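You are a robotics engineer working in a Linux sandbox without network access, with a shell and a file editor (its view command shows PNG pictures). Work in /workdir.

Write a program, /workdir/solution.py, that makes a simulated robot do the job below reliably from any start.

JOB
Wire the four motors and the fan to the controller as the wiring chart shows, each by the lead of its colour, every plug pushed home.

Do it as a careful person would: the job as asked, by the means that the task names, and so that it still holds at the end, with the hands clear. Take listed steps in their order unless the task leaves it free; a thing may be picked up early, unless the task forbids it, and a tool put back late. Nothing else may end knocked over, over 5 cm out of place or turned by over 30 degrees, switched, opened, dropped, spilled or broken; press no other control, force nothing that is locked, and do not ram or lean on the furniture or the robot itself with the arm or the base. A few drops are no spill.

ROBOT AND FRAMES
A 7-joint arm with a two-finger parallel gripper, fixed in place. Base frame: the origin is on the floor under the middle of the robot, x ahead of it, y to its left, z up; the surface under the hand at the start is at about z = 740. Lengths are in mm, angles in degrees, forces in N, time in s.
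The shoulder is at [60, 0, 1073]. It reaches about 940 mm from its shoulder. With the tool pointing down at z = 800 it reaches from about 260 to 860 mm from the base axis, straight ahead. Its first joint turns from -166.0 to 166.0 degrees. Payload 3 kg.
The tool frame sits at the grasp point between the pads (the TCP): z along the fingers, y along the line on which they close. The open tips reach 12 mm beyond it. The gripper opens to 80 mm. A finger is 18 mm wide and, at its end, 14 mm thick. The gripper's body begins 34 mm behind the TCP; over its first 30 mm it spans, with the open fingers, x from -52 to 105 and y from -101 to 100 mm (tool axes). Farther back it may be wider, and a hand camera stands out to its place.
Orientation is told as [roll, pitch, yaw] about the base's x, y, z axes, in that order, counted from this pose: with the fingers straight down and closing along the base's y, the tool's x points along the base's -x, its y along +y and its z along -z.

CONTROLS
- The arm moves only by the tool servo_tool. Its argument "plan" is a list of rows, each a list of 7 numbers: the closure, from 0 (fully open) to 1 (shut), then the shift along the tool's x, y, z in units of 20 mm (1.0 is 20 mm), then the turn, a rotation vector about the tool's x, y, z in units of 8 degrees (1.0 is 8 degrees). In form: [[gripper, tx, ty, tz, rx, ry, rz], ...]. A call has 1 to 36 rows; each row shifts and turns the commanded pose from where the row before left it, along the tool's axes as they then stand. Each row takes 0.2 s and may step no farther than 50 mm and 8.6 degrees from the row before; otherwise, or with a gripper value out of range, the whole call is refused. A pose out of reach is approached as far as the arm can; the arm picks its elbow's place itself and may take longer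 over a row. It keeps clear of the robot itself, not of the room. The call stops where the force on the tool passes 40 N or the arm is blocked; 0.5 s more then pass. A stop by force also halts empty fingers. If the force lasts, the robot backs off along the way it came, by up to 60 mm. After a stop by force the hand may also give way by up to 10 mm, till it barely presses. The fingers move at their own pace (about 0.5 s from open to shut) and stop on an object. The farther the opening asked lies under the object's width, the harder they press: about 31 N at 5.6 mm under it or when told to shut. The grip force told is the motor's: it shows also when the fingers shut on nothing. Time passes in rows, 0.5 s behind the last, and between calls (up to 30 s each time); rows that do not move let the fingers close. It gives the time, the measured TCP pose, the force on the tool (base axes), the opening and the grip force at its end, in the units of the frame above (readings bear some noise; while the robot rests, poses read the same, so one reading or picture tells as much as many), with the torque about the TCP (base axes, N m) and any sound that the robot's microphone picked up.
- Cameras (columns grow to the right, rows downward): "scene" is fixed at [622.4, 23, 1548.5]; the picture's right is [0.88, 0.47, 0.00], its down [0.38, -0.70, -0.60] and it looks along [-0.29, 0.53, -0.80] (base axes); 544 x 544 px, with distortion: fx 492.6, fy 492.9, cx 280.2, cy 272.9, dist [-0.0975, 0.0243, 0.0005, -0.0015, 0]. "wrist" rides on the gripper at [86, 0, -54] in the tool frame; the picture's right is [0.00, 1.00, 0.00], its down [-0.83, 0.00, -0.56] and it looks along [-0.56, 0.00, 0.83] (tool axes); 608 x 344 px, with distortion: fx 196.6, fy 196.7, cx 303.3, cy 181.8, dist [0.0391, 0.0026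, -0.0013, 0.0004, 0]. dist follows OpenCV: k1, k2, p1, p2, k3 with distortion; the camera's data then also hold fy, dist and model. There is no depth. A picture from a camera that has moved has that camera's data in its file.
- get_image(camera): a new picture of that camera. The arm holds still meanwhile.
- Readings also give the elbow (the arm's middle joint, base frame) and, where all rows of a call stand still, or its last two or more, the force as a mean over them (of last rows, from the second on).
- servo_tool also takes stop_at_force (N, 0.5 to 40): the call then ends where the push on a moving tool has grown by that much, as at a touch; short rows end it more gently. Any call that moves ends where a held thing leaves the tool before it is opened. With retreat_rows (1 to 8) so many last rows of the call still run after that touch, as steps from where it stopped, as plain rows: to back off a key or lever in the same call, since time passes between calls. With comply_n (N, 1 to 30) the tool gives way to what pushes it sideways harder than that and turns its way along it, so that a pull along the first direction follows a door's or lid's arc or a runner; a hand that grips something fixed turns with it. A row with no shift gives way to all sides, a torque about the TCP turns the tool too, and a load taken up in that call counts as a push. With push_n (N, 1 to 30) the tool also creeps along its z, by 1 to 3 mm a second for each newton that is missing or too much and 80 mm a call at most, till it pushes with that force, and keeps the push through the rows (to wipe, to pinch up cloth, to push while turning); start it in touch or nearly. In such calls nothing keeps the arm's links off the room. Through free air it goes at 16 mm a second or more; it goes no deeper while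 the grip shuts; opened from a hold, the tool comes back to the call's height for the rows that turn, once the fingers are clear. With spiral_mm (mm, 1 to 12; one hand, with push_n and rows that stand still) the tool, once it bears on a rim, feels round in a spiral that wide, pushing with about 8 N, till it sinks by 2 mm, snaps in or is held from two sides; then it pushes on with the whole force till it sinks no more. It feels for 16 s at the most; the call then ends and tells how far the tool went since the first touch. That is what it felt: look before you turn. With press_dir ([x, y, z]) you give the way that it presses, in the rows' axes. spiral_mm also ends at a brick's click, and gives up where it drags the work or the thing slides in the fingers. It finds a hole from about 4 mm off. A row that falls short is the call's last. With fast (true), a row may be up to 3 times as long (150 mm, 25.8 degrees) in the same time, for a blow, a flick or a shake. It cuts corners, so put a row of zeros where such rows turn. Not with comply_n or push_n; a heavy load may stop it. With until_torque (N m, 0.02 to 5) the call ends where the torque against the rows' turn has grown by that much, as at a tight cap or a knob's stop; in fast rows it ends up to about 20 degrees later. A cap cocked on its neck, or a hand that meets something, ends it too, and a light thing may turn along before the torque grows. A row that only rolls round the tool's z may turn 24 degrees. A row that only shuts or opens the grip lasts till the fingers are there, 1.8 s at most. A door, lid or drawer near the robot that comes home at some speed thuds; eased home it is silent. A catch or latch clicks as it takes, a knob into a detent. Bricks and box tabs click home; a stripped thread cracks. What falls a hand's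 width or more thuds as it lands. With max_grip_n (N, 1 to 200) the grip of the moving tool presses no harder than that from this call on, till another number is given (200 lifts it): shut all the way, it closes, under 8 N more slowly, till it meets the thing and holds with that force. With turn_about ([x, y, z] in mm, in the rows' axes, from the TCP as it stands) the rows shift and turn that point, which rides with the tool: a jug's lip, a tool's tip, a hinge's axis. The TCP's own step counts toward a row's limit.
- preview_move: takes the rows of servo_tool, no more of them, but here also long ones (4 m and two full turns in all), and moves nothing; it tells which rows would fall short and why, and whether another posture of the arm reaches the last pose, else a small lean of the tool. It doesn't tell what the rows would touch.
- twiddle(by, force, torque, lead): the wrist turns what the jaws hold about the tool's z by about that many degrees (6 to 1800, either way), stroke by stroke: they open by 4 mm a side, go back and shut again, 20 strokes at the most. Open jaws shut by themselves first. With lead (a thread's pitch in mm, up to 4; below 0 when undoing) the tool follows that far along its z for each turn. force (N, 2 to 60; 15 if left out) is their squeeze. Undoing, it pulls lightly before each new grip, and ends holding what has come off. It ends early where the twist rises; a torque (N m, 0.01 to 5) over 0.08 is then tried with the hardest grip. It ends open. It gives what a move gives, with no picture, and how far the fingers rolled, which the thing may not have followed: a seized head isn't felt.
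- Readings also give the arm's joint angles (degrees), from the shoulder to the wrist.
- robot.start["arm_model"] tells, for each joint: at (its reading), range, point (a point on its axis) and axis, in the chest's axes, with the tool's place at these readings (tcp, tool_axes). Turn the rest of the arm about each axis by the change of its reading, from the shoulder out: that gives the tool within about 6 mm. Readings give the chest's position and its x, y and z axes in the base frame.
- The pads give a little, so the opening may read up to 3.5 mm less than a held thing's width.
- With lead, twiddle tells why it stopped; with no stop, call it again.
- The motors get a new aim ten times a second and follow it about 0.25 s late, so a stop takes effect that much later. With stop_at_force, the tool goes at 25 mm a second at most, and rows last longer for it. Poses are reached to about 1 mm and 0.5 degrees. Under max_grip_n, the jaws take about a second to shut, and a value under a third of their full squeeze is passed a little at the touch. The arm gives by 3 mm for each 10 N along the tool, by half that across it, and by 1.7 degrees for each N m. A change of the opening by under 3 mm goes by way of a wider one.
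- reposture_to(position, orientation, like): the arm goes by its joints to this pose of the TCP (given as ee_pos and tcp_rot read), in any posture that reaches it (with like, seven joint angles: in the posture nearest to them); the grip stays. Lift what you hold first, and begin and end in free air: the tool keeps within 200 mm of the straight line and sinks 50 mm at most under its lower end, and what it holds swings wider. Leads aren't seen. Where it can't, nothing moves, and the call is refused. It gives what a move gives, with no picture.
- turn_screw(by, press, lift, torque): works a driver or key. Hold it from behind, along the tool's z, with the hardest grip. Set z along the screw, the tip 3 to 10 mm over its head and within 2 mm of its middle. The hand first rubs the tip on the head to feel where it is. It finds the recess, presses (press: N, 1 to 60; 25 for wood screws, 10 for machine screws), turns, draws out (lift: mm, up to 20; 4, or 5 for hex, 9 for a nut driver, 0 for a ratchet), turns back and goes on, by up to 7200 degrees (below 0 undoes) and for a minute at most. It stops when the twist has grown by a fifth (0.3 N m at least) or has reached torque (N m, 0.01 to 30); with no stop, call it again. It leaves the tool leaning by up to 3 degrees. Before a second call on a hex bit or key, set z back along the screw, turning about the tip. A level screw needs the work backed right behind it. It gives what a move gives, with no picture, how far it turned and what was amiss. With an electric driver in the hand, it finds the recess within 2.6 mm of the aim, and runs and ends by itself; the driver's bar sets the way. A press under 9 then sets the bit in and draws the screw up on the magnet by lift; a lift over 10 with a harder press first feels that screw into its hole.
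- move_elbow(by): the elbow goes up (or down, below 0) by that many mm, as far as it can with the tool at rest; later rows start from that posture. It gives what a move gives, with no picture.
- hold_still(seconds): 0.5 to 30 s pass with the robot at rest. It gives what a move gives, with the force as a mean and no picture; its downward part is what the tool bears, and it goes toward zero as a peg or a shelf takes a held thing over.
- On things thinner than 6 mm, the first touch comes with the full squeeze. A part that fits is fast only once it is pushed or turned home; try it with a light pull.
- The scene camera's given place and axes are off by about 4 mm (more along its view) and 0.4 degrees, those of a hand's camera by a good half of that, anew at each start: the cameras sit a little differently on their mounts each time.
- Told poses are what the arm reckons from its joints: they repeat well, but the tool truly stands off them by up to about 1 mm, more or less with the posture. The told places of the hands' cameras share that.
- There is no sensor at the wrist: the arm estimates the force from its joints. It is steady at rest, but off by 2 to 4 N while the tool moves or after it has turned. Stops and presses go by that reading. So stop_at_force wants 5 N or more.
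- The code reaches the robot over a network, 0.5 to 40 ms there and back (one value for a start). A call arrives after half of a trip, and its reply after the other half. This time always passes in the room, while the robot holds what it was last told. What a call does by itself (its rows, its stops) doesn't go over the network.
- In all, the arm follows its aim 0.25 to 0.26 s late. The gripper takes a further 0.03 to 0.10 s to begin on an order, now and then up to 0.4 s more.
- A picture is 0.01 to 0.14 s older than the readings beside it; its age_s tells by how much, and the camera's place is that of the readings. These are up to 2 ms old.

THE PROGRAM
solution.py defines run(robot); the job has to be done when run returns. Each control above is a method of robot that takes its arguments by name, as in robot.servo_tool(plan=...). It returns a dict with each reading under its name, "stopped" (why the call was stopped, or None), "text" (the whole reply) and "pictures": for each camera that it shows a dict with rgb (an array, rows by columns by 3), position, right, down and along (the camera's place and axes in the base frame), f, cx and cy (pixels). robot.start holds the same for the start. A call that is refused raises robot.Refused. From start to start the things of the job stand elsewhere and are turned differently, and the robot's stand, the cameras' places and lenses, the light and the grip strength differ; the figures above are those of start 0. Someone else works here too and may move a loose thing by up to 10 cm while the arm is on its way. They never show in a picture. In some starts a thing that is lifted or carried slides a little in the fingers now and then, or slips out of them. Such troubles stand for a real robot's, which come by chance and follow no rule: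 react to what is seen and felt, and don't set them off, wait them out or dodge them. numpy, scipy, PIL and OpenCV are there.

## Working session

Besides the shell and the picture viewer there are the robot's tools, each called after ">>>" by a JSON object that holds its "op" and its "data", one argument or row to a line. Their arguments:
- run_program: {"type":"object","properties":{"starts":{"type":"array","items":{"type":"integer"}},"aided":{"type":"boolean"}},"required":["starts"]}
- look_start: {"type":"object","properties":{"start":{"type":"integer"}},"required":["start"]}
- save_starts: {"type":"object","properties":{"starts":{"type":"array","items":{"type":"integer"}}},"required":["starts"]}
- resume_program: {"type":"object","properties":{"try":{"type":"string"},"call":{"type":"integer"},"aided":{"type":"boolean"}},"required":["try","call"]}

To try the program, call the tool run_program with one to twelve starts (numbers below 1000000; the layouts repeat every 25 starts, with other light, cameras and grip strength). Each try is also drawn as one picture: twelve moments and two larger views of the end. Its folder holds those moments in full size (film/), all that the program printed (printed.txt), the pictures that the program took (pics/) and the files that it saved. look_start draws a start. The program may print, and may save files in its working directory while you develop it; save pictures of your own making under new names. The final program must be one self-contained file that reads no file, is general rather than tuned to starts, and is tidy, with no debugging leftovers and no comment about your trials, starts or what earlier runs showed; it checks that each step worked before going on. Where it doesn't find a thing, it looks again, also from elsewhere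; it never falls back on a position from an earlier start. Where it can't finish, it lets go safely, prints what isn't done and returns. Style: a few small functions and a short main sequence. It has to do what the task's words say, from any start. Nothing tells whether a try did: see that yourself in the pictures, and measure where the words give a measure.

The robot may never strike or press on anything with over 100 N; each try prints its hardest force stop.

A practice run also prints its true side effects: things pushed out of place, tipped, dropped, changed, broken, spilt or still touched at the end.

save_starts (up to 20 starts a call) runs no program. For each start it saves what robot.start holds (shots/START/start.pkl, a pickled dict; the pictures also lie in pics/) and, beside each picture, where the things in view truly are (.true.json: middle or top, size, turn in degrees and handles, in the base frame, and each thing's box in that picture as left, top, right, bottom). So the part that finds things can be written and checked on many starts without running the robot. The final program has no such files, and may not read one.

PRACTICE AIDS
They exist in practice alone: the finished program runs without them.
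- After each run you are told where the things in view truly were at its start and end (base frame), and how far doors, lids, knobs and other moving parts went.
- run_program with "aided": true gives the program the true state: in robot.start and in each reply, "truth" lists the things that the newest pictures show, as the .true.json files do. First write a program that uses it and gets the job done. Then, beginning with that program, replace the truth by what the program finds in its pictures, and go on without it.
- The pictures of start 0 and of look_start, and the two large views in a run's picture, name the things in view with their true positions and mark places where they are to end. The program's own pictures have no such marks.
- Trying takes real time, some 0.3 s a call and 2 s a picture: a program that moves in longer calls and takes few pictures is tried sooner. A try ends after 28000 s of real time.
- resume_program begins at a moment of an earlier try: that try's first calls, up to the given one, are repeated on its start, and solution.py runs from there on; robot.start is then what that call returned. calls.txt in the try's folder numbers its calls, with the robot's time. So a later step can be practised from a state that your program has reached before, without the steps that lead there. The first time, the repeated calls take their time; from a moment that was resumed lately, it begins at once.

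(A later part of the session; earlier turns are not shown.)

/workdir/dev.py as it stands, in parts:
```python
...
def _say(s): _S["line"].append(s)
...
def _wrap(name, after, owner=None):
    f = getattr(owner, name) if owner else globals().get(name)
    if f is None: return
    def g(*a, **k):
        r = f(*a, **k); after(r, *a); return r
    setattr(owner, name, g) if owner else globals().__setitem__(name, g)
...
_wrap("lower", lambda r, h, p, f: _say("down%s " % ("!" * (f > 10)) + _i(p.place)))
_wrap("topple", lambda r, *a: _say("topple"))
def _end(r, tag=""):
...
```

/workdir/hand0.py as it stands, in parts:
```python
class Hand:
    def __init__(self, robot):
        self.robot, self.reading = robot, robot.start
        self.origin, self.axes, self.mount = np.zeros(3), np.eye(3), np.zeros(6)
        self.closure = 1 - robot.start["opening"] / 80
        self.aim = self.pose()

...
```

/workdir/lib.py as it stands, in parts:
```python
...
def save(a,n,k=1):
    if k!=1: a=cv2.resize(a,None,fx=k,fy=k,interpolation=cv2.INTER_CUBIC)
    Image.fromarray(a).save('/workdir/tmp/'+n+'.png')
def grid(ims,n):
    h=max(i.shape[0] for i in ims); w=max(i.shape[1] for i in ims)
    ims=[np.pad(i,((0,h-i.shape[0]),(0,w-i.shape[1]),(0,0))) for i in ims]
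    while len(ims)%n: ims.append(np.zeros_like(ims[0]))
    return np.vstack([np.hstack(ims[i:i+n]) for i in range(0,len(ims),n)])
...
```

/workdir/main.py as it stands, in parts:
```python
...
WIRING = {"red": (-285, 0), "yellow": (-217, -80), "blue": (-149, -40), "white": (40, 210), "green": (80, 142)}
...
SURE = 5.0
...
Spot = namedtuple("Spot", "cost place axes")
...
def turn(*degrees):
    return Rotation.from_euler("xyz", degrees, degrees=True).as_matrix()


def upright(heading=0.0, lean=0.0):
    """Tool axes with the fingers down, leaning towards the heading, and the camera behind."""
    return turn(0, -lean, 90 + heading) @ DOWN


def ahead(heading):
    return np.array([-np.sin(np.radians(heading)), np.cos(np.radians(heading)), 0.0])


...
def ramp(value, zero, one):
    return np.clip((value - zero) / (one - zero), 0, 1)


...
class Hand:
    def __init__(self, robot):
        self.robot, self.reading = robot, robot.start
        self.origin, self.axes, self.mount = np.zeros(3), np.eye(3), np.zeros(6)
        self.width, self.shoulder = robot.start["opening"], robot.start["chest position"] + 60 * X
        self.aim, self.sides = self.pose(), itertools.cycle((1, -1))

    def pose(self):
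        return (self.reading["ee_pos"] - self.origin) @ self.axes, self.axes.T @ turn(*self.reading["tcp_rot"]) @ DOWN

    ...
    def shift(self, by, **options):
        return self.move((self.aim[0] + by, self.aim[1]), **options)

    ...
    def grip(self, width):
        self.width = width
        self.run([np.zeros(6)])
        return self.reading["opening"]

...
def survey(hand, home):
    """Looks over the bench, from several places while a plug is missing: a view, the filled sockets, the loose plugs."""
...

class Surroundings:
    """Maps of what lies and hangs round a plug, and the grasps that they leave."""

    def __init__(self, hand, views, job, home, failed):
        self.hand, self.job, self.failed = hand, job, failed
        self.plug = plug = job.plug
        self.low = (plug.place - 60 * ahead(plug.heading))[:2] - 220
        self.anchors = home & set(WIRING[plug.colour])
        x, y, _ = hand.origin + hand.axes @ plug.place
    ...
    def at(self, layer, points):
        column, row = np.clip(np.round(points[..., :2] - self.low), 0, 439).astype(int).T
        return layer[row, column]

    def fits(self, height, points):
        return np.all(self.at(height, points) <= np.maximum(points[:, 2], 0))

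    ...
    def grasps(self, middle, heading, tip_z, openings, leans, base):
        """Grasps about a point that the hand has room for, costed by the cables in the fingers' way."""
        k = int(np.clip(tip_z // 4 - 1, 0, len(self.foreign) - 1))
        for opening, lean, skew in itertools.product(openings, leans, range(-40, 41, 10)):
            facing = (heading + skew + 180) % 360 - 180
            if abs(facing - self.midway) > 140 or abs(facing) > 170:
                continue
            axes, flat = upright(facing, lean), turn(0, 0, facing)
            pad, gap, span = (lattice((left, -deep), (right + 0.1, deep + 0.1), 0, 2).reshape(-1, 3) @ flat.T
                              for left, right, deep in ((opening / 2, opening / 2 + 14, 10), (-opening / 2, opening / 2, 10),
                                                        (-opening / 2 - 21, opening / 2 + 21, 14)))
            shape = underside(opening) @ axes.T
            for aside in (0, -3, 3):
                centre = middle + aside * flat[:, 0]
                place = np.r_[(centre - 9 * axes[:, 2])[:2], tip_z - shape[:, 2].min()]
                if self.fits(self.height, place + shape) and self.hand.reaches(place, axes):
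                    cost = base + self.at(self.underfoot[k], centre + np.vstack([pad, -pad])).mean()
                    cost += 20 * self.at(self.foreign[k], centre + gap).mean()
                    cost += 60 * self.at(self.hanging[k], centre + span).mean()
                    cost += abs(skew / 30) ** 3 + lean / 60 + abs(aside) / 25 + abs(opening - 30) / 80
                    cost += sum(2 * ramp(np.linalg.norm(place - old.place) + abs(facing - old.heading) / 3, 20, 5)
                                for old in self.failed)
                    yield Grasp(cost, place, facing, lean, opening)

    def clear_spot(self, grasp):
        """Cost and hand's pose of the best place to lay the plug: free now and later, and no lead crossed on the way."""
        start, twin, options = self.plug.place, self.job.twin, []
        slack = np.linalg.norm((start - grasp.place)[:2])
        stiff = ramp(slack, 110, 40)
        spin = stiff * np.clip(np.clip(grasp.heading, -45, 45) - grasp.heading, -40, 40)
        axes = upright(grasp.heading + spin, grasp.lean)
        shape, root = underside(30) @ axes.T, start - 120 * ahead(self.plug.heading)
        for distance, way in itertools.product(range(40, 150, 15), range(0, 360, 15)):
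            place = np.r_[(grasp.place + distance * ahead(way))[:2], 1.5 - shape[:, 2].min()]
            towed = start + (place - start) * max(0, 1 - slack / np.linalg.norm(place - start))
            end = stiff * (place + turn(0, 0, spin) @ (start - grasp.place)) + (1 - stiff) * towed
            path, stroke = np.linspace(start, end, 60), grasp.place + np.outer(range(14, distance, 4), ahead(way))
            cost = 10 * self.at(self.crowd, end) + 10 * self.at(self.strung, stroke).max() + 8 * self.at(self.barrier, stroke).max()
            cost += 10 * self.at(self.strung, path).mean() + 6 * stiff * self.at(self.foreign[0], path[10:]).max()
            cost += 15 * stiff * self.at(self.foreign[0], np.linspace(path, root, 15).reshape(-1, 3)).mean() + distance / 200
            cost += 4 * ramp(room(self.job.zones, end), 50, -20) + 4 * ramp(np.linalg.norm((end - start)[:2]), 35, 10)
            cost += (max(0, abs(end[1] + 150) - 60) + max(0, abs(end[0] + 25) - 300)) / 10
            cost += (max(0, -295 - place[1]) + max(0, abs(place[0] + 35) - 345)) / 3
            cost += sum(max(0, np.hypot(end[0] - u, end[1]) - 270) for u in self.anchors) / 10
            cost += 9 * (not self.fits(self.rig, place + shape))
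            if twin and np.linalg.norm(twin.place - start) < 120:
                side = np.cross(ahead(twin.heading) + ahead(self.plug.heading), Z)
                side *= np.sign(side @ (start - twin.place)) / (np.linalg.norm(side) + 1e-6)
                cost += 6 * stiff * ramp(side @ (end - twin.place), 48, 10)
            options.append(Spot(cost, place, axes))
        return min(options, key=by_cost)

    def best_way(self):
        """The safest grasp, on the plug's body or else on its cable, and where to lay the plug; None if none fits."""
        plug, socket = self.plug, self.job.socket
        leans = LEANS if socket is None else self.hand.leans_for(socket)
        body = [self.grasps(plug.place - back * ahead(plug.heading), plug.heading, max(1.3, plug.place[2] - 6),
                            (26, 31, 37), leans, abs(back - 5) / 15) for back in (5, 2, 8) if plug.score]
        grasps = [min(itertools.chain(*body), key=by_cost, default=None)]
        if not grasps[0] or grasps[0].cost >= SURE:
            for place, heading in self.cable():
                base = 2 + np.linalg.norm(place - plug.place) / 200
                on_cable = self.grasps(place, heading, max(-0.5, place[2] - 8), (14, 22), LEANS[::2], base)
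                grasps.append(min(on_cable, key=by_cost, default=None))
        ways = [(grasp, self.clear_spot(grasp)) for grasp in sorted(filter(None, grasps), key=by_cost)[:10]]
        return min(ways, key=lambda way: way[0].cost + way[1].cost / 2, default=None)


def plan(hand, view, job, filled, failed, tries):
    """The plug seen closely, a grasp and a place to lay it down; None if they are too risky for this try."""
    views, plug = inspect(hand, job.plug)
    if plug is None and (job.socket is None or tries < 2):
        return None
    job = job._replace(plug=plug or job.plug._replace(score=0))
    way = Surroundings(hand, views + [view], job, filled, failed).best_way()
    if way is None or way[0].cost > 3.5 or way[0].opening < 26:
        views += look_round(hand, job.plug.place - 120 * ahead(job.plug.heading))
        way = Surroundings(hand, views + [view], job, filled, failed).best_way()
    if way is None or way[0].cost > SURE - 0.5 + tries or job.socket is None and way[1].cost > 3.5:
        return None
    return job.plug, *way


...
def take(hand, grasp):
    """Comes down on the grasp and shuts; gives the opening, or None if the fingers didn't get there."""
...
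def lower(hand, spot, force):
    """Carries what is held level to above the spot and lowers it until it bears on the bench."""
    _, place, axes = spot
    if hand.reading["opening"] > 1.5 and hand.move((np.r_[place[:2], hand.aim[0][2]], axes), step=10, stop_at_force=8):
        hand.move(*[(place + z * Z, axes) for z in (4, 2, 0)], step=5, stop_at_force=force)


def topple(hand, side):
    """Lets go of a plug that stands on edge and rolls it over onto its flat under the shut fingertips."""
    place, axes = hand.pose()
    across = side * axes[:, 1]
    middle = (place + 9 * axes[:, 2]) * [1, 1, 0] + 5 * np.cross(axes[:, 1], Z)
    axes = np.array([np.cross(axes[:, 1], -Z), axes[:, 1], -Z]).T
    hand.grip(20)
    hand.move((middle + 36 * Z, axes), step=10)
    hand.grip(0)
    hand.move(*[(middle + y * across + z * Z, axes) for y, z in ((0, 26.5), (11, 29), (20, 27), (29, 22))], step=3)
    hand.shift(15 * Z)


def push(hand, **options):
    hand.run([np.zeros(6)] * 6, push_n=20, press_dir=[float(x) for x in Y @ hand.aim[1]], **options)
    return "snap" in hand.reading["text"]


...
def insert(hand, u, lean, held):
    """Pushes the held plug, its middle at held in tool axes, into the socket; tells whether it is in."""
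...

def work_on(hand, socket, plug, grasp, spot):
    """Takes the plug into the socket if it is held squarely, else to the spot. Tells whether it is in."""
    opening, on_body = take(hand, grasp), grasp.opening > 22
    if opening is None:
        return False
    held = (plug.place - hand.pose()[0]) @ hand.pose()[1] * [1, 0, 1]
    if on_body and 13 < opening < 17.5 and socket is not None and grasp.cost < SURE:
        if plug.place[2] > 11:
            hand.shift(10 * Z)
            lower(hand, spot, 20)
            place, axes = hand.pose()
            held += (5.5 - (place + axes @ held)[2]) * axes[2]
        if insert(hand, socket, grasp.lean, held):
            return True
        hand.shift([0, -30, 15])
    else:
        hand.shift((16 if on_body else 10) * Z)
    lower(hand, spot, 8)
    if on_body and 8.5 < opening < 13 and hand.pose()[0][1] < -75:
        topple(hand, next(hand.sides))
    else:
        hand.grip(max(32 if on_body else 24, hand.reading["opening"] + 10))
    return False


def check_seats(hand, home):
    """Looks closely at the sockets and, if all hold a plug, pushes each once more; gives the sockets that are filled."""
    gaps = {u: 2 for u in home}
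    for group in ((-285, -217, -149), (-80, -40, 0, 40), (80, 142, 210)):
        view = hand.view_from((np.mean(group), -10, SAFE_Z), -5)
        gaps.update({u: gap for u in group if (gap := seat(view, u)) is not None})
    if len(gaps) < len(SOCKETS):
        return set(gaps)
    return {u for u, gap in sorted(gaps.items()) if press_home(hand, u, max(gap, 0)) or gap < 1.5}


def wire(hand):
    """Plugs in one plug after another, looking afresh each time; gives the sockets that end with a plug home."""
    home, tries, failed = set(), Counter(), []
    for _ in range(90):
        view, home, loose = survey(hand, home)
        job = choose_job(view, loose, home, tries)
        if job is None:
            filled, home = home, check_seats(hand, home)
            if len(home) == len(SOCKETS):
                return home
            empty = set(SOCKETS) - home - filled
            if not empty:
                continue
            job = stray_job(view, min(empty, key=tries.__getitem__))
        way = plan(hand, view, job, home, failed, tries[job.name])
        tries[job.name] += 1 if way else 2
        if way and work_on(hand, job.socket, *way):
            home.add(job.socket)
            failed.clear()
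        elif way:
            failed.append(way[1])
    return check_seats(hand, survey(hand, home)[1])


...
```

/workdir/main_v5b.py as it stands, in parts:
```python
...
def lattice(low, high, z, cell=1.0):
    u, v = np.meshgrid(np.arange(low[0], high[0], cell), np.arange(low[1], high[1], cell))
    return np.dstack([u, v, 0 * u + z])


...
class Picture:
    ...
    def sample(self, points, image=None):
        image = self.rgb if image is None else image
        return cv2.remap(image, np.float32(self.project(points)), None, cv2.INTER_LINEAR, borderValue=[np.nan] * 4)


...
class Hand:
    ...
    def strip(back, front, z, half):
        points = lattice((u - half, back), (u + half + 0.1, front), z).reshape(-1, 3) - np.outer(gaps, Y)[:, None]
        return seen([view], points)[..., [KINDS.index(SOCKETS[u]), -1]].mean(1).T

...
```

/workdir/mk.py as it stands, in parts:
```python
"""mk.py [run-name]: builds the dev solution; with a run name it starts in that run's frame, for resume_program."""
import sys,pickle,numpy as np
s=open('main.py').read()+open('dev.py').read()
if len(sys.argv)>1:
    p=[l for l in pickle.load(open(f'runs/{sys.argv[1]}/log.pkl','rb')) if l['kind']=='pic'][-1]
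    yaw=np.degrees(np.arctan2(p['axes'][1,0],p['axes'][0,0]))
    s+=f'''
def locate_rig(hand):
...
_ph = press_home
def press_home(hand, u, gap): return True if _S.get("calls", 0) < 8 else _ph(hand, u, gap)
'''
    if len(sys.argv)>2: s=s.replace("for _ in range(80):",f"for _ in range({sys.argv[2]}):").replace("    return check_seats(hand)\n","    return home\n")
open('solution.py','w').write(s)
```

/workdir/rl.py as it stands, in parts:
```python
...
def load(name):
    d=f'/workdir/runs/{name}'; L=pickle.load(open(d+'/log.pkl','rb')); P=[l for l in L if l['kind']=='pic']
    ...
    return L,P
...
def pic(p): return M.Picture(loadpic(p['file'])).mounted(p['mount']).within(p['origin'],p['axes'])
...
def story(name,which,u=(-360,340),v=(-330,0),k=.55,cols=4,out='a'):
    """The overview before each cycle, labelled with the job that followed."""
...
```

>>> {"op": "run_program", "data": {
  "starts": [188,181,196,221,231,213,246,146],
  "aided": true
}}

```text
start 188: the program ran to its end; ended at 682 s after 415 calls; force stops 0; side effects: none; picture: runs/019_start188/film.png
truly, at the start (base frame, mm): red lead middle [338.0, 508.0, 745.0]; red plug middle [388.0, 606.0, 745.0], turned -42.0 degrees; red plug middle [422.0, 581.0, 746.0], turned -34.0 degrees; yellow lead middle [214.0, 588.0, 743.0]; yellow plug middle [302.0, 657.0, 745.0], turned -64.0 degrees; yellow plug middle [323.0, 614.0, 745.0], turned -64.0 degrees; blue lead middle [357.0, 489.0, 744.0]; blue plug middle [461.0, 525.0, 745.0], turned -81.0 degrees; blue plug middle [470.0, 483.0, 745.0], turned -83.0 degrees; green lead middle [599.0, 286.0, 743.0]; green plug middle [666.0, 376.0, 745.0], turned -49.0 degrees; green plug middle [697.0, 339.0, 745.0], turned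 -49.0 degrees; white lead middle [497.0, 338.0, 743.0]; white plug middle [523.0, 446.0, 745.0], turned -26.0 degrees; white plug middle [566.0, 425.0, 745.0], turned -26.0 degrees
truly, at the end (base frame, mm): red lead middle [429.0, 602.0, 759.0]; red plug middle [381.0, 755.0, 776.0], turned -45.0 degrees; red plug middle [582.0, 554.0, 776.0], turned -45.0 degrees; yellow lead middle [404.0, 585.0, 761.0]; yellow plug middle [429.0, 707.0, 776.0], turned -45.0 degrees; yellow plug middle [526.0, 610.0, 776.0], turned -45.0 degrees; blue lead middle [440.0, 547.0, 759.0]; blue plug middle [477.0, 659.0, 776.0], turned -45.0 degrees; blue plug middle [554.0, 582.0, 776.0], turned -45.0 degrees; green lead middle [584.0, 400.0, 760.0]; green plug middle [639.0, 497.0, 776.0], turned -45.0 degrees; green plug middle [683.0, 453.0, 776.0], turned -45.0 degrees; white lead middle [599.0, 394.0, 759.0]; white plug middle [611.0, 526.0, 776.0], turned -45.0 degrees; white plug middle [731.0, 405.0, 776.0], turned -45.0 degrees; wiring chart middle [643.0, 815.0, 873.0], turned -45.0 degrees
b'b'b'g'g'Rb'b'Rw'w'bBBYYWWGG[10] cpu 146

start 181: the program ran to its end; ended at 628 s after 392 calls; force stops 0; side effects: none; picture: runs/019_start181/film.png
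truly, at the start (base frame, mm): red lead middle [187.0, 562.0, 743.0]; red plug middle [244.0, 658.0, 745.0], turned -43.0 degrees; red plug middle [279.0, 626.0, 745.0], turned -43.0 degrees; yellow lead middle [14.0, 536.0, 743.0]; yellow plug middle [69.0, 634.0, 745.0], turned -42.0 degrees; yellow plug middle [105.0, 602.0, 745.0], turned -42.0 degrees; blue lead middle [236.0, 501.0, 743.0]; blue plug middle [321.0, 574.0, 745.0], turned -62.0 degrees; blue plug middle [343.0, 532.0, 745.0], turned -62.0 degrees; green lead middle [430.0, 315.0, 744.0]; green plug middle [503.0, 401.0, 746.0], turned -48.0 degrees; green plug middle [529.0, 364.0, 745.0], turned -55.0 degrees; white lead middle [389.0, 334.0, 745.0]; white plug middle [318.0, 429.0, 745.0], turned 20.0 degrees; white plug middle [437.0, 450.0, 745.0], turned -14.0 degrees; bed carriage middle [569.0, 152.0, 768.0], turned -45.0 degrees
truly, at the end (base frame, mm): red lead middle [216.0, 602.0, 760.0]; red plug middle [169.0, 756.0, 776.0], turned -45.0 degrees; red plug middle [370.0, 554.0, 776.0], turned -45.0 degrees; yellow lead middle [192.0, 585.0, 759.0]; yellow plug middle [217.0, 708.0, 776.0], turned -45.0 degrees; yellow plug middle [314.0, 610.0, 776.0], turned -45.0 degrees; blue lead middle [228.0, 547.0, 760.0]; blue plug middle [265.0, 659.0, 776.0], turned -45.0 degrees; blue plug middle [342.0, 582.0, 776.0], turned -45.0 degrees; green lead middle [369.0, 404.0, 759.0]; green plug middle [427.0, 498.0, 776.0], turned -45.0 degrees; green plug middle [470.0, 454.0, 776.0], turned -45.0 degrees; white lead middle [388.0, 394.0, 760.0]; white plug middle [398.0, 526.0, 776.0], turned -45.0 degrees; white plug middle [519.0, 405.0, 776.0], turned -45.0 degrees; wiring chart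 middle [479.0, 770.0, 873.0], turned -58.0 degrees
b'b'g'g'.R.R.Y.Y.B.B.Wg'g'WGG[10] cpu 137

start 196: the program ran to its end; ended at 1001 s after 601 calls; force stops 0; side effects: none; picture: runs/019_start196/film.png
truly, at the start (base frame, mm): red lead middle [392.0, 509.0, 744.0]; red plug middle [396.0, 622.0, 745.0], turned -13.0 degrees; red plug middle [442.0, 606.0, 745.0], turned -13.0 degrees; yellow lead middle [215.0, 663.0, 743.0]; yellow plug middle [303.0, 732.0, 745.0], turned -64.0 degrees; yellow plug middle [324.0, 689.0, 745.0], turned -64.0 degrees; blue lead middle [377.0, 466.0, 749.0]; blue plug middle [461.0, 541.0, 747.0], turned -60.0 degrees; blue plug middle [483.0, 495.0, 746.0], turned -67.0 degrees; green lead middle [608.0, 324.0, 743.0]; green plug middle [711.0, 368.0, 745.0], turned -79.0 degrees; green plug middle [720.0, 320.0, 745.0], turned -79.0 degrees; white lead middle [440.0, 484.0, 745.0]; white plug middle [540.0, 541.0, 745.0], turned -71.0 degrees; white plug middle [548.0, 492.0, 746.0], turned -72.0 degrees
truly, at the end (base frame, mm): red lead middle [446.0, 598.0, 757.0]; red plug middle [381.0, 756.0, 776.0], turned -45.0 degrees; red plug middle [582.0, 554.0, 776.0], turned -45.0 degrees; yellow lead middle [409.0, 579.0, 765.0]; yellow plug middle [429.0, 707.0, 776.0], turned -45.0 degrees; yellow plug middle [526.0, 610.0, 776.0], turned -45.0 degrees; blue lead middle [464.0, 548.0, 762.0]; blue plug middle [554.0, 582.0, 775.0], turned -45.0 degrees; blue plug middle [477.0, 659.0, 775.0], turned -45.0 degrees; green lead middle [584.0, 401.0, 759.0]; green plug middle [639.0, 497.0, 776.0], turned -45.0 degrees; green plug middle [683.0, 453.0, 776.0], turned -45.0 degrees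; white lead middle [587.0, 440.0, 758.0]; white plug middle [611.0, 526.0, 776.0], turned -45.0 degrees; white plug middle [731.0, 405.0, 776.0], turned -45.0 degrees; wiring chart middle [744.0, 728.0, 873.0], turned -47.0 degrees
..y'g'g'W..W..R.b'b'RBb!yby'bbbbYBYGG[10] cpu 277

start 221: the program ran to its end; ended at 844 s after 485 calls; force stops 1, the hardest at 40 N; side effects: none; picture: runs/019_start221/film.png
truly, at the start (base frame, mm): red lead middle [392.0, 509.0, 744.0]; red plug middle [396.0, 622.0, 745.0], turned -13.0 degrees; red plug middle [442.0, 606.0, 745.0], turned -13.0 degrees; yellow lead middle [215.0, 663.0, 743.0]; yellow plug middle [303.0, 732.0, 745.0], turned -64.0 degrees; yellow plug middle [324.0, 689.0, 745.0], turned -64.0 degrees; blue lead middle [377.0, 466.0, 749.0]; blue plug middle [461.0, 541.0, 747.0], turned -60.0 degrees; blue plug middle [483.0, 495.0, 746.0], turned -67.0 degrees; green lead middle [608.0, 324.0, 743.0]; green plug middle [711.0, 368.0, 745.0], turned -79.0 degrees; green plug middle [720.0, 320.0, 745.0], turned -79.0 degrees; white lead middle [440.0, 484.0, 745.0]; white plug middle [540.0, 541.0, 745.0], turned -71.0 degrees; white plug middle [548.0, 492.0, 746.0], turned -72.0 degrees; bed carriage middle [781.0, 152.0, 768.0], turned -45.0 degrees
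truly, at the end (base frame, mm): red lead middle [450.0, 600.0, 760.0]; red plug middle [381.0, 756.0, 776.0], turned -45.0 degrees; red plug middle [583.0, 554.0, 776.0], turned -45.0 degrees; yellow lead middle [404.0, 585.0, 759.0]; yellow plug middle [429.0, 707.0, 776.0], turned -45.0 degrees; yellow plug middle [526.0, 611.0, 776.0], turned -45.0 degrees; blue lead middle [441.0, 546.0, 760.0]; blue plug middle [477.0, 659.0, 776.0], turned -45.0 degrees; blue plug middle [554.0, 582.0, 776.0], turned -45.0 degrees; green lead middle [585.0, 400.0, 759.0]; green plug middle [639.0, 497.0, 776.0], turned -45.0 degrees; green plug middle [683.0, 453.0, 776.0], turned -45.0 degrees; white lead middle [589.0, 428.0, 759.0]; white plug middle [610.0, 526.0, 776.0], turned -46.0 degrees; white plug middle [731.0, 405.0, 776.0], turned -45.0 degrees; wiring chart middle [744.0, 728.0, 873.0], turned -47.0 degrees
..y'g'g'W..g'W..Rb'g'g'g'RYYbBBGG[10] cpu 223

start 231: the program ran to its end; ended at 616 s after 392 calls; force stops 0; side effects: none; picture: runs/019_start231/film.png
truly, at the start (base frame, mm): red lead middle [187.0, 562.0, 743.0]; red plug middle [244.0, 658.0, 745.0], turned -43.0 degrees; red plug middle [279.0, 626.0, 745.0], turned -43.0 degrees; yellow lead middle [14.0, 536.0, 743.0]; yellow plug middle [69.0, 634.0, 745.0], turned -42.0 degrees; yellow plug middle [105.0, 602.0, 745.0], turned -42.0 degrees; blue lead middle [236.0, 501.0, 743.0]; blue plug middle [321.0, 574.0, 745.0], turned -62.0 degrees; blue plug middle [343.0, 532.0, 745.0], turned -62.0 degrees; green lead middle [430.0, 315.0, 744.0]; green plug middle [503.0, 401.0, 746.0], turned -48.0 degrees; green plug middle [529.0, 364.0, 745.0], turned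 -55.0 degrees; white lead middle [389.0, 334.0, 745.0]; white plug middle [318.0, 429.0, 745.0], turned 20.0 degrees; white plug middle [437.0, 450.0, 745.0], turned -14.0 degrees; bed carriage middle [569.0, 152.0, 768.0], turned -45.0 degrees
truly, at the end (base frame, mm): red lead middle [214.0, 607.0, 766.0]; red plug middle [169.0, 756.0, 776.0], turned -45.0 degrees; red plug middle [370.0, 554.0, 776.0], turned -45.0 degrees; yellow lead middle [191.0, 585.0, 761.0]; yellow plug middle [217.0, 708.0, 776.0], turned -45.0 degrees; yellow plug middle [314.0, 611.0, 776.0], turned -45.0 degrees; blue lead middle [228.0, 547.0, 760.0]; blue plug middle [265.0, 659.0, 776.0], turned -45.0 degrees; blue plug middle [342.0, 582.0, 776.0], turned -45.0 degrees; green lead middle [365.0, 411.0, 759.0]; green plug middle [427.0, 497.0, 777.0], turned -45.0 degrees; green plug middle [471.0, 453.0, 776.0], turned -45.0 degrees; white lead middle [387.0, 394.0, 760.0]; white plug middle [399.0, 526.0, 776.0], turned -45.0 degrees; white plug middle [519.0, 406.0, 776.0], turned -45.0 degrees; wiring chart middle [479.0, 770.0, 873.0], turned -58.0 degrees
b'b'g'g'.R.R.B.B.Y.Y.Wg'g'WGG[10] cpu 135

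start 213: the program ran to its end; ended at 605 s after 373 calls; force stops 0; side effects: none; picture: runs/019_start213/film.png
truly, at the start (base frame, mm): red lead middle [338.0, 508.0, 745.0]; red plug middle [388.0, 606.0, 745.0], turned -42.0 degrees; red plug middle [422.0, 581.0, 746.0], turned -34.0 degrees; yellow lead middle [214.0, 588.0, 743.0]; yellow plug middle [302.0, 657.0, 745.0], turned -64.0 degrees; yellow plug middle [323.0, 614.0, 745.0], turned -64.0 degrees; blue lead middle [357.0, 489.0, 744.0]; blue plug middle [461.0, 525.0, 745.0], turned -81.0 degrees; blue plug middle [470.0, 483.0, 745.0], turned -83.0 degrees; green lead middle [599.0, 286.0, 743.0]; green plug middle [666.0, 376.0, 745.0], turned -49.0 degrees; green plug middle [697.0, 339.0, 745.0], turned -49.0 degrees; white lead middle [497.0, 338.0, 743.0]; white plug middle [523.0, 446.0, 745.0], turned -26.0 degrees; white plug middle [566.0, 425.0, 745.0], turned -26.0 degrees
truly, at the end (base frame, mm): red lead middle [430.0, 602.0, 759.0]; red plug middle [381.0, 756.0, 776.0], turned -45.0 degrees; red plug middle [583.0, 554.0, 776.0], turned -45.0 degrees; yellow lead middle [404.0, 585.0, 760.0]; yellow plug middle [429.0, 708.0, 776.0], turned -45.0 degrees; yellow plug middle [526.0, 610.0, 776.0], turned -45.0 degrees; blue lead middle [440.0, 547.0, 759.0]; blue plug middle [477.0, 659.0, 776.0], turned -45.0 degrees; blue plug middle [554.0, 582.0, 776.0], turned -45.0 degrees; green lead middle [584.0, 400.0, 760.0]; green plug middle [639.0, 497.0, 776.0], turned -45.0 degrees; green plug middle [683.0, 453.0, 776.0], turned -45.0 degrees; white lead middle [600.0, 394.0, 759.0]; white plug middle [611.0, 526.0, 776.0], turned -45.0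 degrees; white plug middle [731.0, 405.0, 776.0], turned -45.0 degrees; wiring chart middle [643.0, 815.0, 873.0], turned -45.0 degrees
b'b'g'g'b'Rb'b'.RBBYYWWGG[10] cpu 125

start 246: the program ran to its end; ended at 2779 s after 1782 calls; force stops 14, the hardest at 45 N; side effects: none; picture: runs/019_start246/film.png
truly, at the start (base frame, mm): red lead middle [392.0, 509.0, 744.0]; red plug middle [396.0, 622.0, 745.0], turned -13.0 degrees; red plug middle [442.0, 606.0, 745.0], turned -13.0 degrees; yellow lead middle [215.0, 663.0, 743.0]; yellow plug middle [303.0, 732.0, 745.0], turned -64.0 degrees; yellow plug middle [324.0, 689.0, 745.0], turned -64.0 degrees; blue lead middle [377.0, 466.0, 749.0]; blue plug middle [461.0, 541.0, 747.0], turned -60.0 degrees; blue plug middle [483.0, 495.0, 746.0], turned -67.0 degrees; green lead middle [608.0, 324.0, 743.0]; green plug middle [711.0, 368.0, 745.0], turned -79.0 degrees; green plug middle [720.0, 320.0, 745.0], turned -79.0 degrees; white lead middle [440.0, 484.0, 745.0]; white plug middle [540.0, 541.0, 745.0], turned -71.0 degrees; white plug middle [548.0, 492.0, 746.0], turned -72.0 degrees; orange pulley middle [92.0, 707.0, 748.0], turned -45.0 degrees
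truly, at the end (base frame, mm): red lead middle [448.0, 614.0, 758.0]; red plug middle [582.0, 554.0, 776.0], turned -45.0 degrees; red plug middle [380.0, 755.0, 776.0], turned -45.0 degrees; yellow lead middle [403.0, 586.0, 759.0]; yellow plug middle [429.0, 707.0, 776.0], turned -45.0 degrees; yellow plug middle [526.0, 611.0, 776.0], turned -46.0 degrees; blue lead middle [522.0, 428.0, 759.0]; blue plug middle [592.0, 356.0, 748.0], turned -127.0 degrees; blue plug middle [554.0, 582.0, 776.0], turned -45.0 degrees; green lead middle [586.0, 266.0, 745.0]; green plug middle [626.0, 298.0, 748.0], turned -61.0 degrees; green plug middle [526.0, 373.0, 747.0], turned 54.0 degrees; white lead middle [595.0, 401.0, 756.0]; white plug middle [611.0, 526.0, 776.0], turned -45.0 degrees; white plug middle [731.0, 405.0, 776.0], turned -45.0 degrees; wiring chart middle [744.0, 728.0, 873.0], turned -47.0 degrees
Not done: the blue lead is not plugged in at both ends.
Not done: the green lead is not plugged in at both ends.
..y'g'G..G..W..W..rrRb'RYYBb?b!bb![9]b?[9]b?[9]bbbbbbbbbbbbbbbbbbbbbbbbbbbbbbbbbbbbbbbbbbbb!.!b'g'g'GgG!bbb!g?!g?!bggg[7] cpu 746

start 146: the program ran to its end; ended at 735 s after 424 calls; force stops 0; side effects: none; picture: runs/019_start146/film.png
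truly, at the start (base frame, mm): red lead middle [392.0, 509.0, 744.0]; red plug middle [396.0, 622.0, 745.0], turned -13.0 degrees; red plug middle [442.0, 606.0, 745.0], turned -13.0 degrees; yellow lead middle [215.0, 663.0, 743.0]; yellow plug middle [303.0, 732.0, 745.0], turned -64.0 degrees; yellow plug middle [324.0, 689.0, 745.0], turned -64.0 degrees; blue lead middle [377.0, 466.0, 749.0]; blue plug middle [461.0, 541.0, 747.0], turned -60.0 degrees; blue plug middle [483.0, 495.0, 746.0], turned -67.0 degrees; green lead middle [608.0, 324.0, 743.0]; green plug middle [711.0, 368.0, 745.0], turned -79.0 degrees; green plug middle [720.0, 320.0, 745.0], turned -79.0 degrees; white lead middle [440.0, 484.0, 745.0]; white plug middle [540.0, 541.0, 745.0], turned -71.0 degrees; white plug middle [548.0, 492.0, 746.0], turned -72.0 degrees
truly, at the end (base frame, mm): red lead middle [445.0, 600.0, 758.0]; red plug middle [381.0, 756.0, 776.0], turned -45.0 degrees; red plug middle [582.0, 554.0, 776.0], turned -45.0 degrees; yellow lead middle [396.0, 598.0, 763.0]; yellow plug middle [429.0, 707.0, 776.0], turned -45.0 degrees; yellow plug middle [526.0, 611.0, 776.0], turned -45.0 degrees; blue lead middle [437.0, 582.0, 761.0]; blue plug middle [477.0, 659.0, 776.0], turned -45.0 degrees; blue plug middle [554.0, 583.0, 776.0], turned -45.0 degrees; green lead middle [590.0, 401.0, 760.0]; green plug middle [683.0, 453.0, 776.0], turned -45.0 degrees; green plug middle [639.0, 498.0, 776.0], turned -45.0 degrees; white lead middle [599.0, 448.0, 767.0]; white plug middle [611.0, 526.0, 776.0], turned -45.0 degrees; white plug middle [731.0, 405.0, 777.0], turned -45.0 degrees; wiring chart middle [744.0, 728.0, 873.0], turned -47.0 degrees
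..y'.W..W..Rb'RYYBBGg!gGG[10] cpu 211
```

```bash
cd /workdir && python - <<'E'
from rl import *
S=[l for l in open('runs/019_start246/steps.txt') if l.startswith('c') and not l.startswith('check')]
idx=[i for i,l in enumerate(S) if 'skip' not in l]
print(idx)
for i in list(range(22,37))+[45,55,65,72,73,74]: print(i,S[i].strip().split(' ',2)[2][:200])
story('019_start246',[16,19,22,24,25,26,27,30,31,32,45,65],u=(-340,380),k=.52,cols=4)
E
```

```text
[2, 3, 4, 7, 10, 13, 16, 17, 18, 19, 20, 21, 22, 23, 25, 26, 27, 30, 31, 32, 33, 34, 35, 36, 37, 38, 39, 40, 41, 42, 43, 44, 45, 46, 47, 48, 49, 50, 51, 52, 53, 54, 55, 56, 57, 58, 59, 60, 61, 62, 63, 64, 65, 66, 67, 68, 69, 70, 71, 72, 73, 75, 76, 77, 78, 79, 80, 81, 82, 83, 86, 87, 88, 89]
22 y>-217 -309,-85,6 h60 s0.85 err 1,-1,0/0 G0.5(k-10 l26 o31) take 15.0 dz-0.7 push(snap -218,-24,47) OK
23 b>-40 -60,-206,6 h90 s0.88 err 0,0,-1/-3 t91/12 G0.2(k0 l6 o26) take 15.1 dz-0.1 push(snap -41,-18,45) OK
24 b>-149 lost -80,-82,6 --skip
25 b>-149 lost -80,-82,6 G4.4(k70 l6 o14) L137 G3.8(k90 l6 o22) L142 take 3.0 dz-1.2 STOP(touch@41,-201,40) down 54,-252,14 --
26 b>-40 GONE{-40} MISS0 -38,-11,31 h20 s0.52 err -1,3,-5/7 t91/12 G3.9(k20 l6 o22) L150 G3.3(k10 l6 o22) L145 take 2.6 dz-1.0 STOP(touch@1,-248,40) down -6,-278,14 --
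27 b>-149 push(no -40,-17,44) MISS0 6,-99,13 h40 s0.63 err -1,1,2/89 t74/26 G3.4(k-20 l6 o31) take 10.2 dz-0.6 STOP(touch@-12,-142,20) down -11,-142,14 topple --
28 b>-149 lost -86,-202,6 G2.6(k-20 l6 o22) L74 G- --skip
29 b>-149 lost -62,-192,6 G2.5(k-30 l6 o22) L51 G- --skip
30 b>-149 lost -68,-184,6 G2.5(k-40 l6 o22) L55 G2.6(k-10 l6 o22) L49 take 0.0 dz0.3 down -95,-170,14 --
31 b>-149 15,-65,13 h40 s0.54 err -1,2,-1/69 t65/34 G2.7(k-80 l6 o22) L110 G2.7(k-80 l6 o22) L106 take 2.3 dz0.7 down -49,-228,14 --
32 b>-149 18,-136,9 h0 s0.75 err 1,2,-0/-52 t87/19 G2.9(k-20 l6 o31) take 10.2 dz-0.4 down -25,-144,14 STOP(40N@-17,-139,29) topple --
33 b>-149 0,-142,9 h-20 s0.74 err 0,1,1/-2 t90/17 G0.3(k-10 l6 o31) take 10.3 dz-0.1 down -41,-137,14 STOP(40N@-39,-131,29) topple --
34 b>-149 -25,-137,9 h-20 s0.70 err 1,2,-0/3 t90/18 G0.3(k0 l6 o26) take 10.2 dz-0.4 down 0,-190,14 topple --
35 b>-149 33,-194,9 h-50 s0.69 err -0,1,1/-88 t88/17 G0.1(k0 l6 o31) take 10.2 dz0.4 STOP(touch@-6,-178,16) down -6,-178,14 topple --
36 b>-149 -10,-160,9 h-30 s0.73 err 1,1,-0/-1 t90/17 G0.1(k0 l6 o31) take 10.3 dz0.7 STOP(touch@-47,-145,16) down -48,-145,14 topple --
45 b>-149 -9,-128,9 h-10 s0.73 err -1,2,1/37 t90/16 G1.4(k-20 l6 o26) take 10.1 dz1.3 STOP(touch@-49,-141,17) down -48,-141,14 topple --
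55 b>-149 19,-180,9 h-40 s0.72 err 1,1,1/17 t90/16 G0.9(k20 l14 o31) take 10.2 dz0.1 down -19,-169,15 topple --
65 b>-149 -7,-158,9 h-30 s0.74 err 0,1,1/14 t90/16 G2.8(k0 l22 o31) take 10.2 dz0.1 down -46,-145,16 topple --
72 b>-149 lost -24,-22,6 G2.9(k150 l6 o22) L144 G2.9(k150 l6 o22) L144 STOP(40N@-74,-157,14) take 0.0 dz1.2 down -107,-283,14 --
73 b>-149 78,-90,6 h10 s0.52 err -1,2,-3/-89 t88/17 G3.0(k-10 l6 o37) spot2.9 take 10.3 dz0.2 STOP(touch@28,-121,31) down -47,-165,14 STOP(40N@45,-117,28) topple --
74 g>None GONE{80, 142} MISS0 lost 6,-94,6 --skip
```

View /workdir/tmp/a.png

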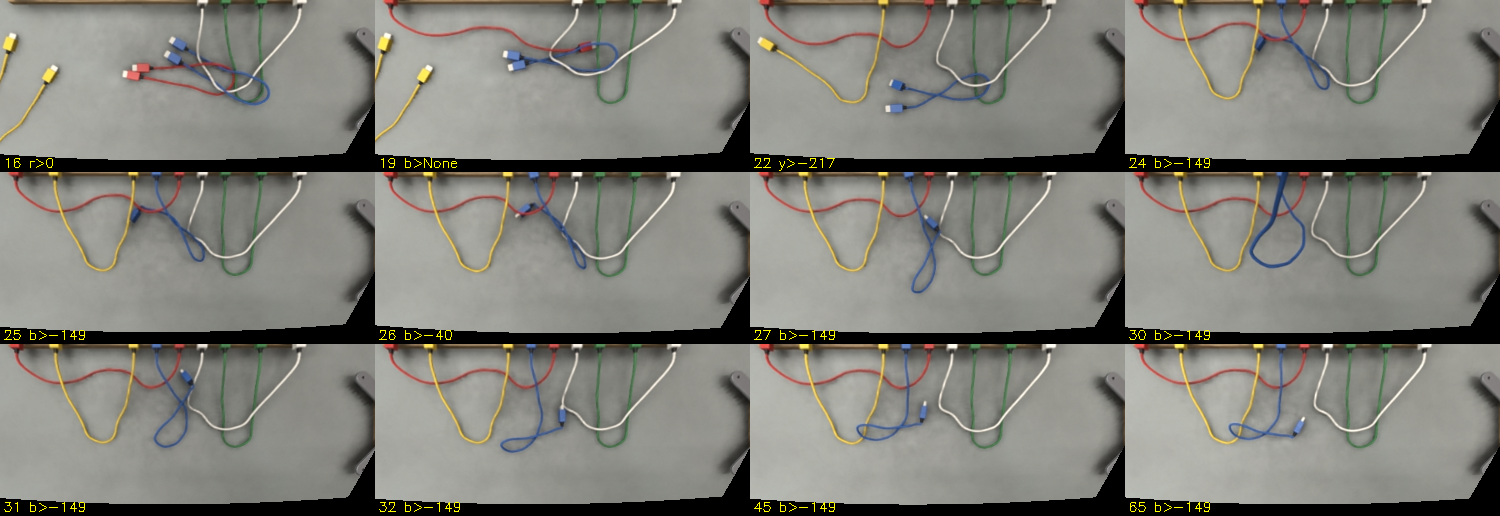

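```bash
cd /workdir && python - <<'E'
import glob,re,os
for d in sorted(glob.glob('runs/01[2-9]_*')):
    if not os.path.exists(d+'/steps.txt'): continue
    S=[l for l in open(d+'/steps.txt') if re.match(r'c\d+ p',l)]
    seq=[]
    for i,l in enumerate(S):
        if re.search(r'take (9|10|11)\.\d',l):
            c=l.split()[2][0]; nxt=next((re.search(r'take ([\d.]+)',x)[1] for x in S[i+1:] if x.split()[2][0]==c and re.search(r'take [\d.]+',x)),None)
            seq.append('%s%s%s>%s'%(c,'p' if 'None' in l.split()[2] else '','T' if 'topple' in l else '',nxt))
    if seq: print(d[5:],' '.join(seq[:8]))
E
sed -n '33,35p' runs/019_start246/steps.txt | cut -c1-60; grep -n "" runs/019_start246/calls.txt | sed -n '545,548p' | cut -c1-120
```

```text
013_start106 gT>10.2 gT>10.2 gT>10.2 gT>10.2 gT>10.2 gT>10.2 gT>10.2 gT>9.9
014_start106 gT>10.2 gT>15.4 gT>None
015_start121 rT>17.7
015_start131 wT>10.0 wT>10.0 wT>10.2 wT>2.4 wT>15.1 wT>10.3 wT>None
016_start138 b>27.2
019_start196 bT>18.2 bT>15.5
019_start246 bT>0.0 bT>10.3 bT>10.2 bT>10.2 bT>10.3 bT>10.3 bT>10.2 bT>10.3
check MISS2 seat-149=None
c535 p198 b>-149 lost -68,-184,6 G2.5(k-40 l6 o22) L55 G2.6(
c557 p205 b>-149 15,-65,13 h40 s0.54 err -1,2,-1/69 t65/34 G
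545:545 922.4 s get_image
546:546 923.7 s servo_tool
547:547 923.7 s get_image
548:548 924.8 s servo_tool
```

```bash
cd /workdir && python - <<'E'
s=open('main.py').read()
def rep(a,b):
    global s
    assert s.count(a)==1,(s.count(a),a); s=s.replace(a,b)
a=s.index('def topple('); b=s.index('def push(')
s=s[:a]+s[b:]
rep("self.aim, self.sides = self.pose(), itertools.cycle((1, -1))","self.aim = self.pose()")
rep('''    def best_way(self):''','''    def open_spot(self, grasp):
        """The hand's pose that opens a twisted lead out into a plain bend, in which its plug lies flat."""
        plug, twin, options = self.plug, self.job.twin, []
        if twin:
            bend, shut = twin.place - 190 * ahead(twin.heading), twin.heading
            side = np.sign(np.cross(ahead(shut), plug.place - bend)[2])
        else:
            other = sum(WIRING[plug.colour]) - self.job.socket
            bend, shut, side = np.array([other, -200, 0]), 0, np.sign(other - self.job.socket)
        for swing in [*range(-120, -10, 10), *range(20, 130, 10)]:
            spin = (shut + swing - plug.heading + 180) % 360 - 180
            end, facing = bend + 170 * ahead(shut + swing), grasp.heading + spin
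            place = np.r_[(end + turn(0, 0, spin) @ (grasp.place - plug.place))[:2], max(grasp.place[2] - plug.place[2] + 8, 15)]
            cost = 10 * self.at(self.crowd, end) + 2 * (swing * side < 0) + abs(swing) / 100 + astray(end)
            cost += sum(2 * ramp(np.linalg.norm(place - old.place), 110, 30) for old in [*self.failed, grasp])
            options.append(Spot(cost + 20 * (not self.can_face(facing)), place, upright(facing, grasp.lean)))
        return min(options, key=by_cost)

    def best_way(self):''')
rep('''            if abs(facing - self.midway) > 140 or abs(facing) > 170:
''','''            if not self.can_face(facing):
''')
rep('''    def fits(self, height, points):''','''    def can_face(self, heading):
        return abs(heading - self.midway) <= 140 and abs(heading) <= 170

    def fits(self, height, points):''')
rep('''            cost += (max(0, abs(end[1] + 150) - 60) + max(0, abs(end[0] + 25) - 300)) / 10
''','''            cost += astray(end)
''')
rep('''class Surroundings:''','''def astray(place):
    """Cost of leaving a plug outside the open middle of the bench."""
    return (max(0, abs(place[1] + 150) - 60) + max(0, abs(place[0] + 25) - 300)) / 10


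class Surroundings:''')
rep('''    way = Surroundings(hand, views + [view], job, filled, failed).best_way()
    if way is None or way[0].cost > 3.5''','''    around = Surroundings(hand, views + [view], job, filled, failed)
    way = around.best_way()
    if way is None or way[0].cost > 3.5''')
rep('''        way = Surroundings(hand, views + [view], job, filled, failed).best_way()
''','''        around = Surroundings(hand, views + [view], job, filled, failed)
        way = around.best_way()
''')
rep("return job.plug, *way","return around, *way")
a=s.index('def work_on('); b=s.index('def check_seats(')
s=s[:a]+'''def work_on(hand, around, grasp, spot):
    """Takes the plug into its socket if it is held squarely, else lays it down better. Tells whether it is in."""
    plug, socket = around.plug, around.job.socket
    opening, on_body = take(hand, grasp), grasp.opening > 22
    if opening is None:
        return False
    held = (plug.place - hand.pose()[0]) @ hand.pose()[1] * [1, 0, 1]
    if on_body and 13 < opening < 17.5 and socket is not None and grasp.cost < SURE:
        if plug.place[2] > 11:
            hand.shift(10 * Z)
            lower(hand, spot, 20)
            place, axes = hand.pose()
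            held += (5.5 - (place + axes @ held)[2]) * axes[2]
        if insert(hand, socket, grasp.lean, held):
            return True
        hand.shift([0, -30, 15])
    elif on_body and 8.5 < opening < 13 and socket is not None:
        spot = around.open_spot(grasp)
        hand.shift(45 * Z, step=5, stop_at_force=8)
    else:
        hand.shift((16 if on_body else 10) * Z)
    lower(hand, spot, 8)
    hand.grip(max(32 if on_body else 24, hand.reading["opening"] + 10))
    return False


'''+s[b:]
rep("work_on(hand, job.socket, *way)","work_on(hand, *way)")
open('main.py','w').write(s)
s=open('dev.py').read()
rep('_wrap("topple", lambda r, *a: _say("topple"))','_wrap("open_spot", lambda r, *a: _say("open%.1f" % r.cost), Surroundings)')
open('dev.py','w').write(s)
s=open('mk.py').read()
s=s.replace("range(80)","range(90)").replace('"    return check_seats(hand)\\n"','"    return check_seats(hand, survey(hand, home)[1])\\n"').replace('_S.get("calls", 0) < 8','_S.get("calls", 0) < 4')
open('mk.py','w').write(s)
E
python mk.py 019_start246 8; sed -n '37,39p' runs/019_start246/steps.txt | cut -c1-60; grep -n "take 10" runs/015_start131/steps.txt | head -2 | cut -c1-100; grep -B1 "take 10" runs/015_start131/steps.txt | head -1 | cut -c1-50;  grep -B1 "take 10" runs/013_start106/steps.txt | head -2 | cut -c1-80
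```

```text
c597 p213 b>-149 0,-142,9 h-20 s0.74 err 0,1,1/-2 t90/17 G0.
c617 p217 b>-149 -25,-137,9 h-20 s0.70 err 1,2,-0/3 t90/18 G
c637 p221 b>-149 33,-194,9 h-50 s0.69 err -0,1,1/-88 t88/17 
28:c477 p135 w>40 97,-109,13 h20 s0.68 err 1,-1,4/-89 t96/21 G0.1(k0 l6 o31) take 10.0 dz1.2 STOP(to
29:c497 p139 w>40 65,-103,13 h20 s0.68 err 0,-1,3/88 t100/22 G0.7(k-20 l6 o31) take 10.0 dz0.3 STOP(
c457 p131 w>210 205,-15,31 h-20 s0.63 err 0,-1,-3/
c264 p78 g>80 138,-23,6 h-10 s0.52 err 1,3,-1/1 t83/16 G1.0(k10 l22 o31) take 15
c279 p82 g>142 seat142=None 243,-103,13 h0 s0.71 err 1,1,3/86 t80/24 G0.8(k-20 l
```

```bash
cd /workdir && sed -n '595,600p' runs/019_start246/calls.txt | cut -c1-60
```

```text
595 997.1 s servo_tool
596 998.7 s servo_tool
597 999.4 s servo_tool
598 1001.3 s servo_tool
599 1001.3 s get_image
600 1002.7 s servo_tool
```

>>> {"op": "resume_program", "data": {
  "try": "019_start246",
  "call": 597,
  "aided": true
}}

```text
start 246: the program ran to its end; ended at 1293 s after 159 calls; force stops 5, the hardest at 45 N; side effects: none; picture: runs/020_start246/film.png
truly, at the start (base frame, mm): red lead middle [392.0, 509.0, 744.0]; red plug middle [396.0, 622.0, 745.0], turned -13.0 degrees; red plug middle [442.0, 606.0, 745.0], turned -13.0 degrees; yellow lead middle [215.0, 663.0, 743.0]; yellow plug middle [303.0, 732.0, 745.0], turned -64.0 degrees; yellow plug middle [324.0, 689.0, 745.0], turned -64.0 degrees; blue lead middle [377.0, 466.0, 749.0]; blue plug middle [461.0, 541.0, 747.0], turned -60.0 degrees; blue plug middle [483.0, 495.0, 746.0], turned -67.0 degrees; green lead middle [608.0, 324.0, 743.0]; green plug middle [711.0, 368.0, 745.0], turned -79.0 degrees; green plug middle [720.0, 320.0, 745.0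], turned -79.0 degrees; white lead middle [440.0, 484.0, 745.0]; white plug middle [540.0, 541.0, 745.0], turned -71.0 degrees; white plug middle [548.0, 492.0, 746.0], turned -72.0 degrees; orange pulley middle [92.0, 707.0, 748.0], turned -45.0 degrees
truly, at the end (base frame, mm): red lead middle [446.0, 612.0, 758.0]; red plug middle [583.0, 554.0, 776.0], turned -45.0 degrees; red plug middle [381.0, 755.0, 776.0], turned -45.0 degrees; yellow lead middle [404.0, 586.0, 759.0]; yellow plug middle [429.0, 707.0, 776.0], turned -45.0 degrees; yellow plug middle [526.0, 610.0, 776.0], turned -45.0 degrees; blue lead middle [454.0, 608.0, 776.0]; blue plug middle [477.0, 659.0, 775.0], turned 135.0 degrees; blue plug middle [554.0, 582.0, 776.0], turned -45.0 degrees; green lead middle [586.0, 399.0, 759.0]; green plug middle [639.0, 497.0, 776.0], turned -45.0 degrees; green plug middle [683.0, 453.0, 776.0], turned -45.0 degrees; white lead middle [589.0, 413.0, 760.0]; white plug middle [611.0, 526.0, 776.0], turned -45.0 degrees; white plug middle [731.0, 405.0, 776.0], turned -45.0 degrees; wiring chart middle [744.0, 728.0, 873.0], turned -47.0 degrees
bbbB[10] cpu 21
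```

```bash
cd /workdir && cut -c1-230 runs/020_start246/steps.txt; ls runs/020_start246/pics | head -3; python - <<'E'
from rl import *
d='runs/020_start246'; L=pickle.load(open(d+'/log.pkl','rb')); P=[l for l in L if l['kind']=='pic']
F=sorted(glob.glob(d+'/pics/*.png'),key=lambda f:int(os.path.basename(f).split('_')[0]))[-len(P):]
ims=[]
for p,f in zip(P,F):
    p['file']=f
    if 'survey' in p['tag'] and p['reading']['ee_pos'][2]>960: ims.append(np.uint8(np.nan_to_num(pic(p).sample(M.lattice((-320,-320),(150,30),8,1.55))))[::-1])
save(grid(ims,5),'a')
E
```

```text
c17 p4 b>-149 -25,-138,9 h-20 s0.70 err 1,1,-0/3 t90/18 G0.3(k10 l6 o26) take 10.2 dz0.8 open0.9 down -205,-197,15 --
c42 p8 b>-149 -184,-174,13 h120 s0.72 err 1,0,-0/-7 t104/21 G1.4(k0 l6 o31) take 15.3 dz1.2 down! -236,-173,14 push(no -149,-19,45) down -236,-173,14 --
c60 p12 b>-149 -148,-88,6 h50 s0.71 err 0,-0,0/3 G1.2(k-10 l6 o26) take 15.1 dz2.0 push(no -149,-23,47) down -164,-127,14 --
c79 p16 b>-149 -163,-123,6 h70 s0.80 err 1,0,0/-6 G1.3(k0 l6 o31) take 15.2 dz2.3 push(no -150,-16,38) push(snap -150,-14,49) OK
check seat-149=None seat-40=2.0

653_wrist.json
653_wrist.png
655_wrist.json
```

View /workdir/tmp/a.png

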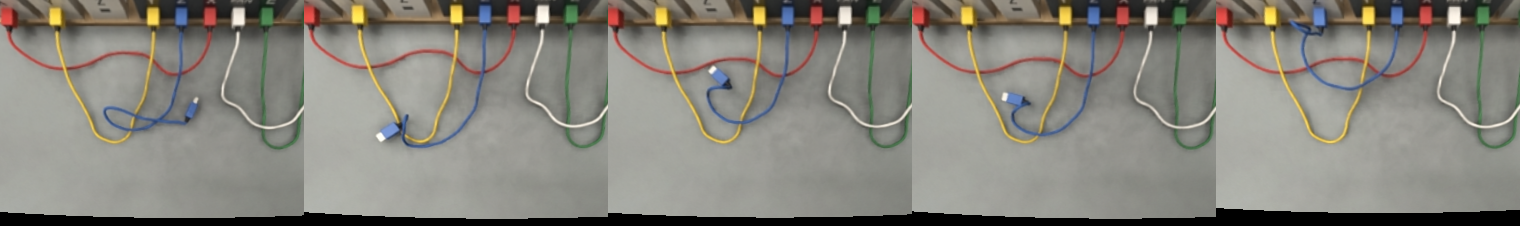

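```bash
cd /workdir && python mk.py 015_start131 12; sed -n '456,459p' runs/015_start131/calls.txt | cut -c1-60
```

```text
456 613.8 s servo_tool
457 614.7 s servo_tool
458 618.0 s servo_tool
459 618.0 s get_image
```

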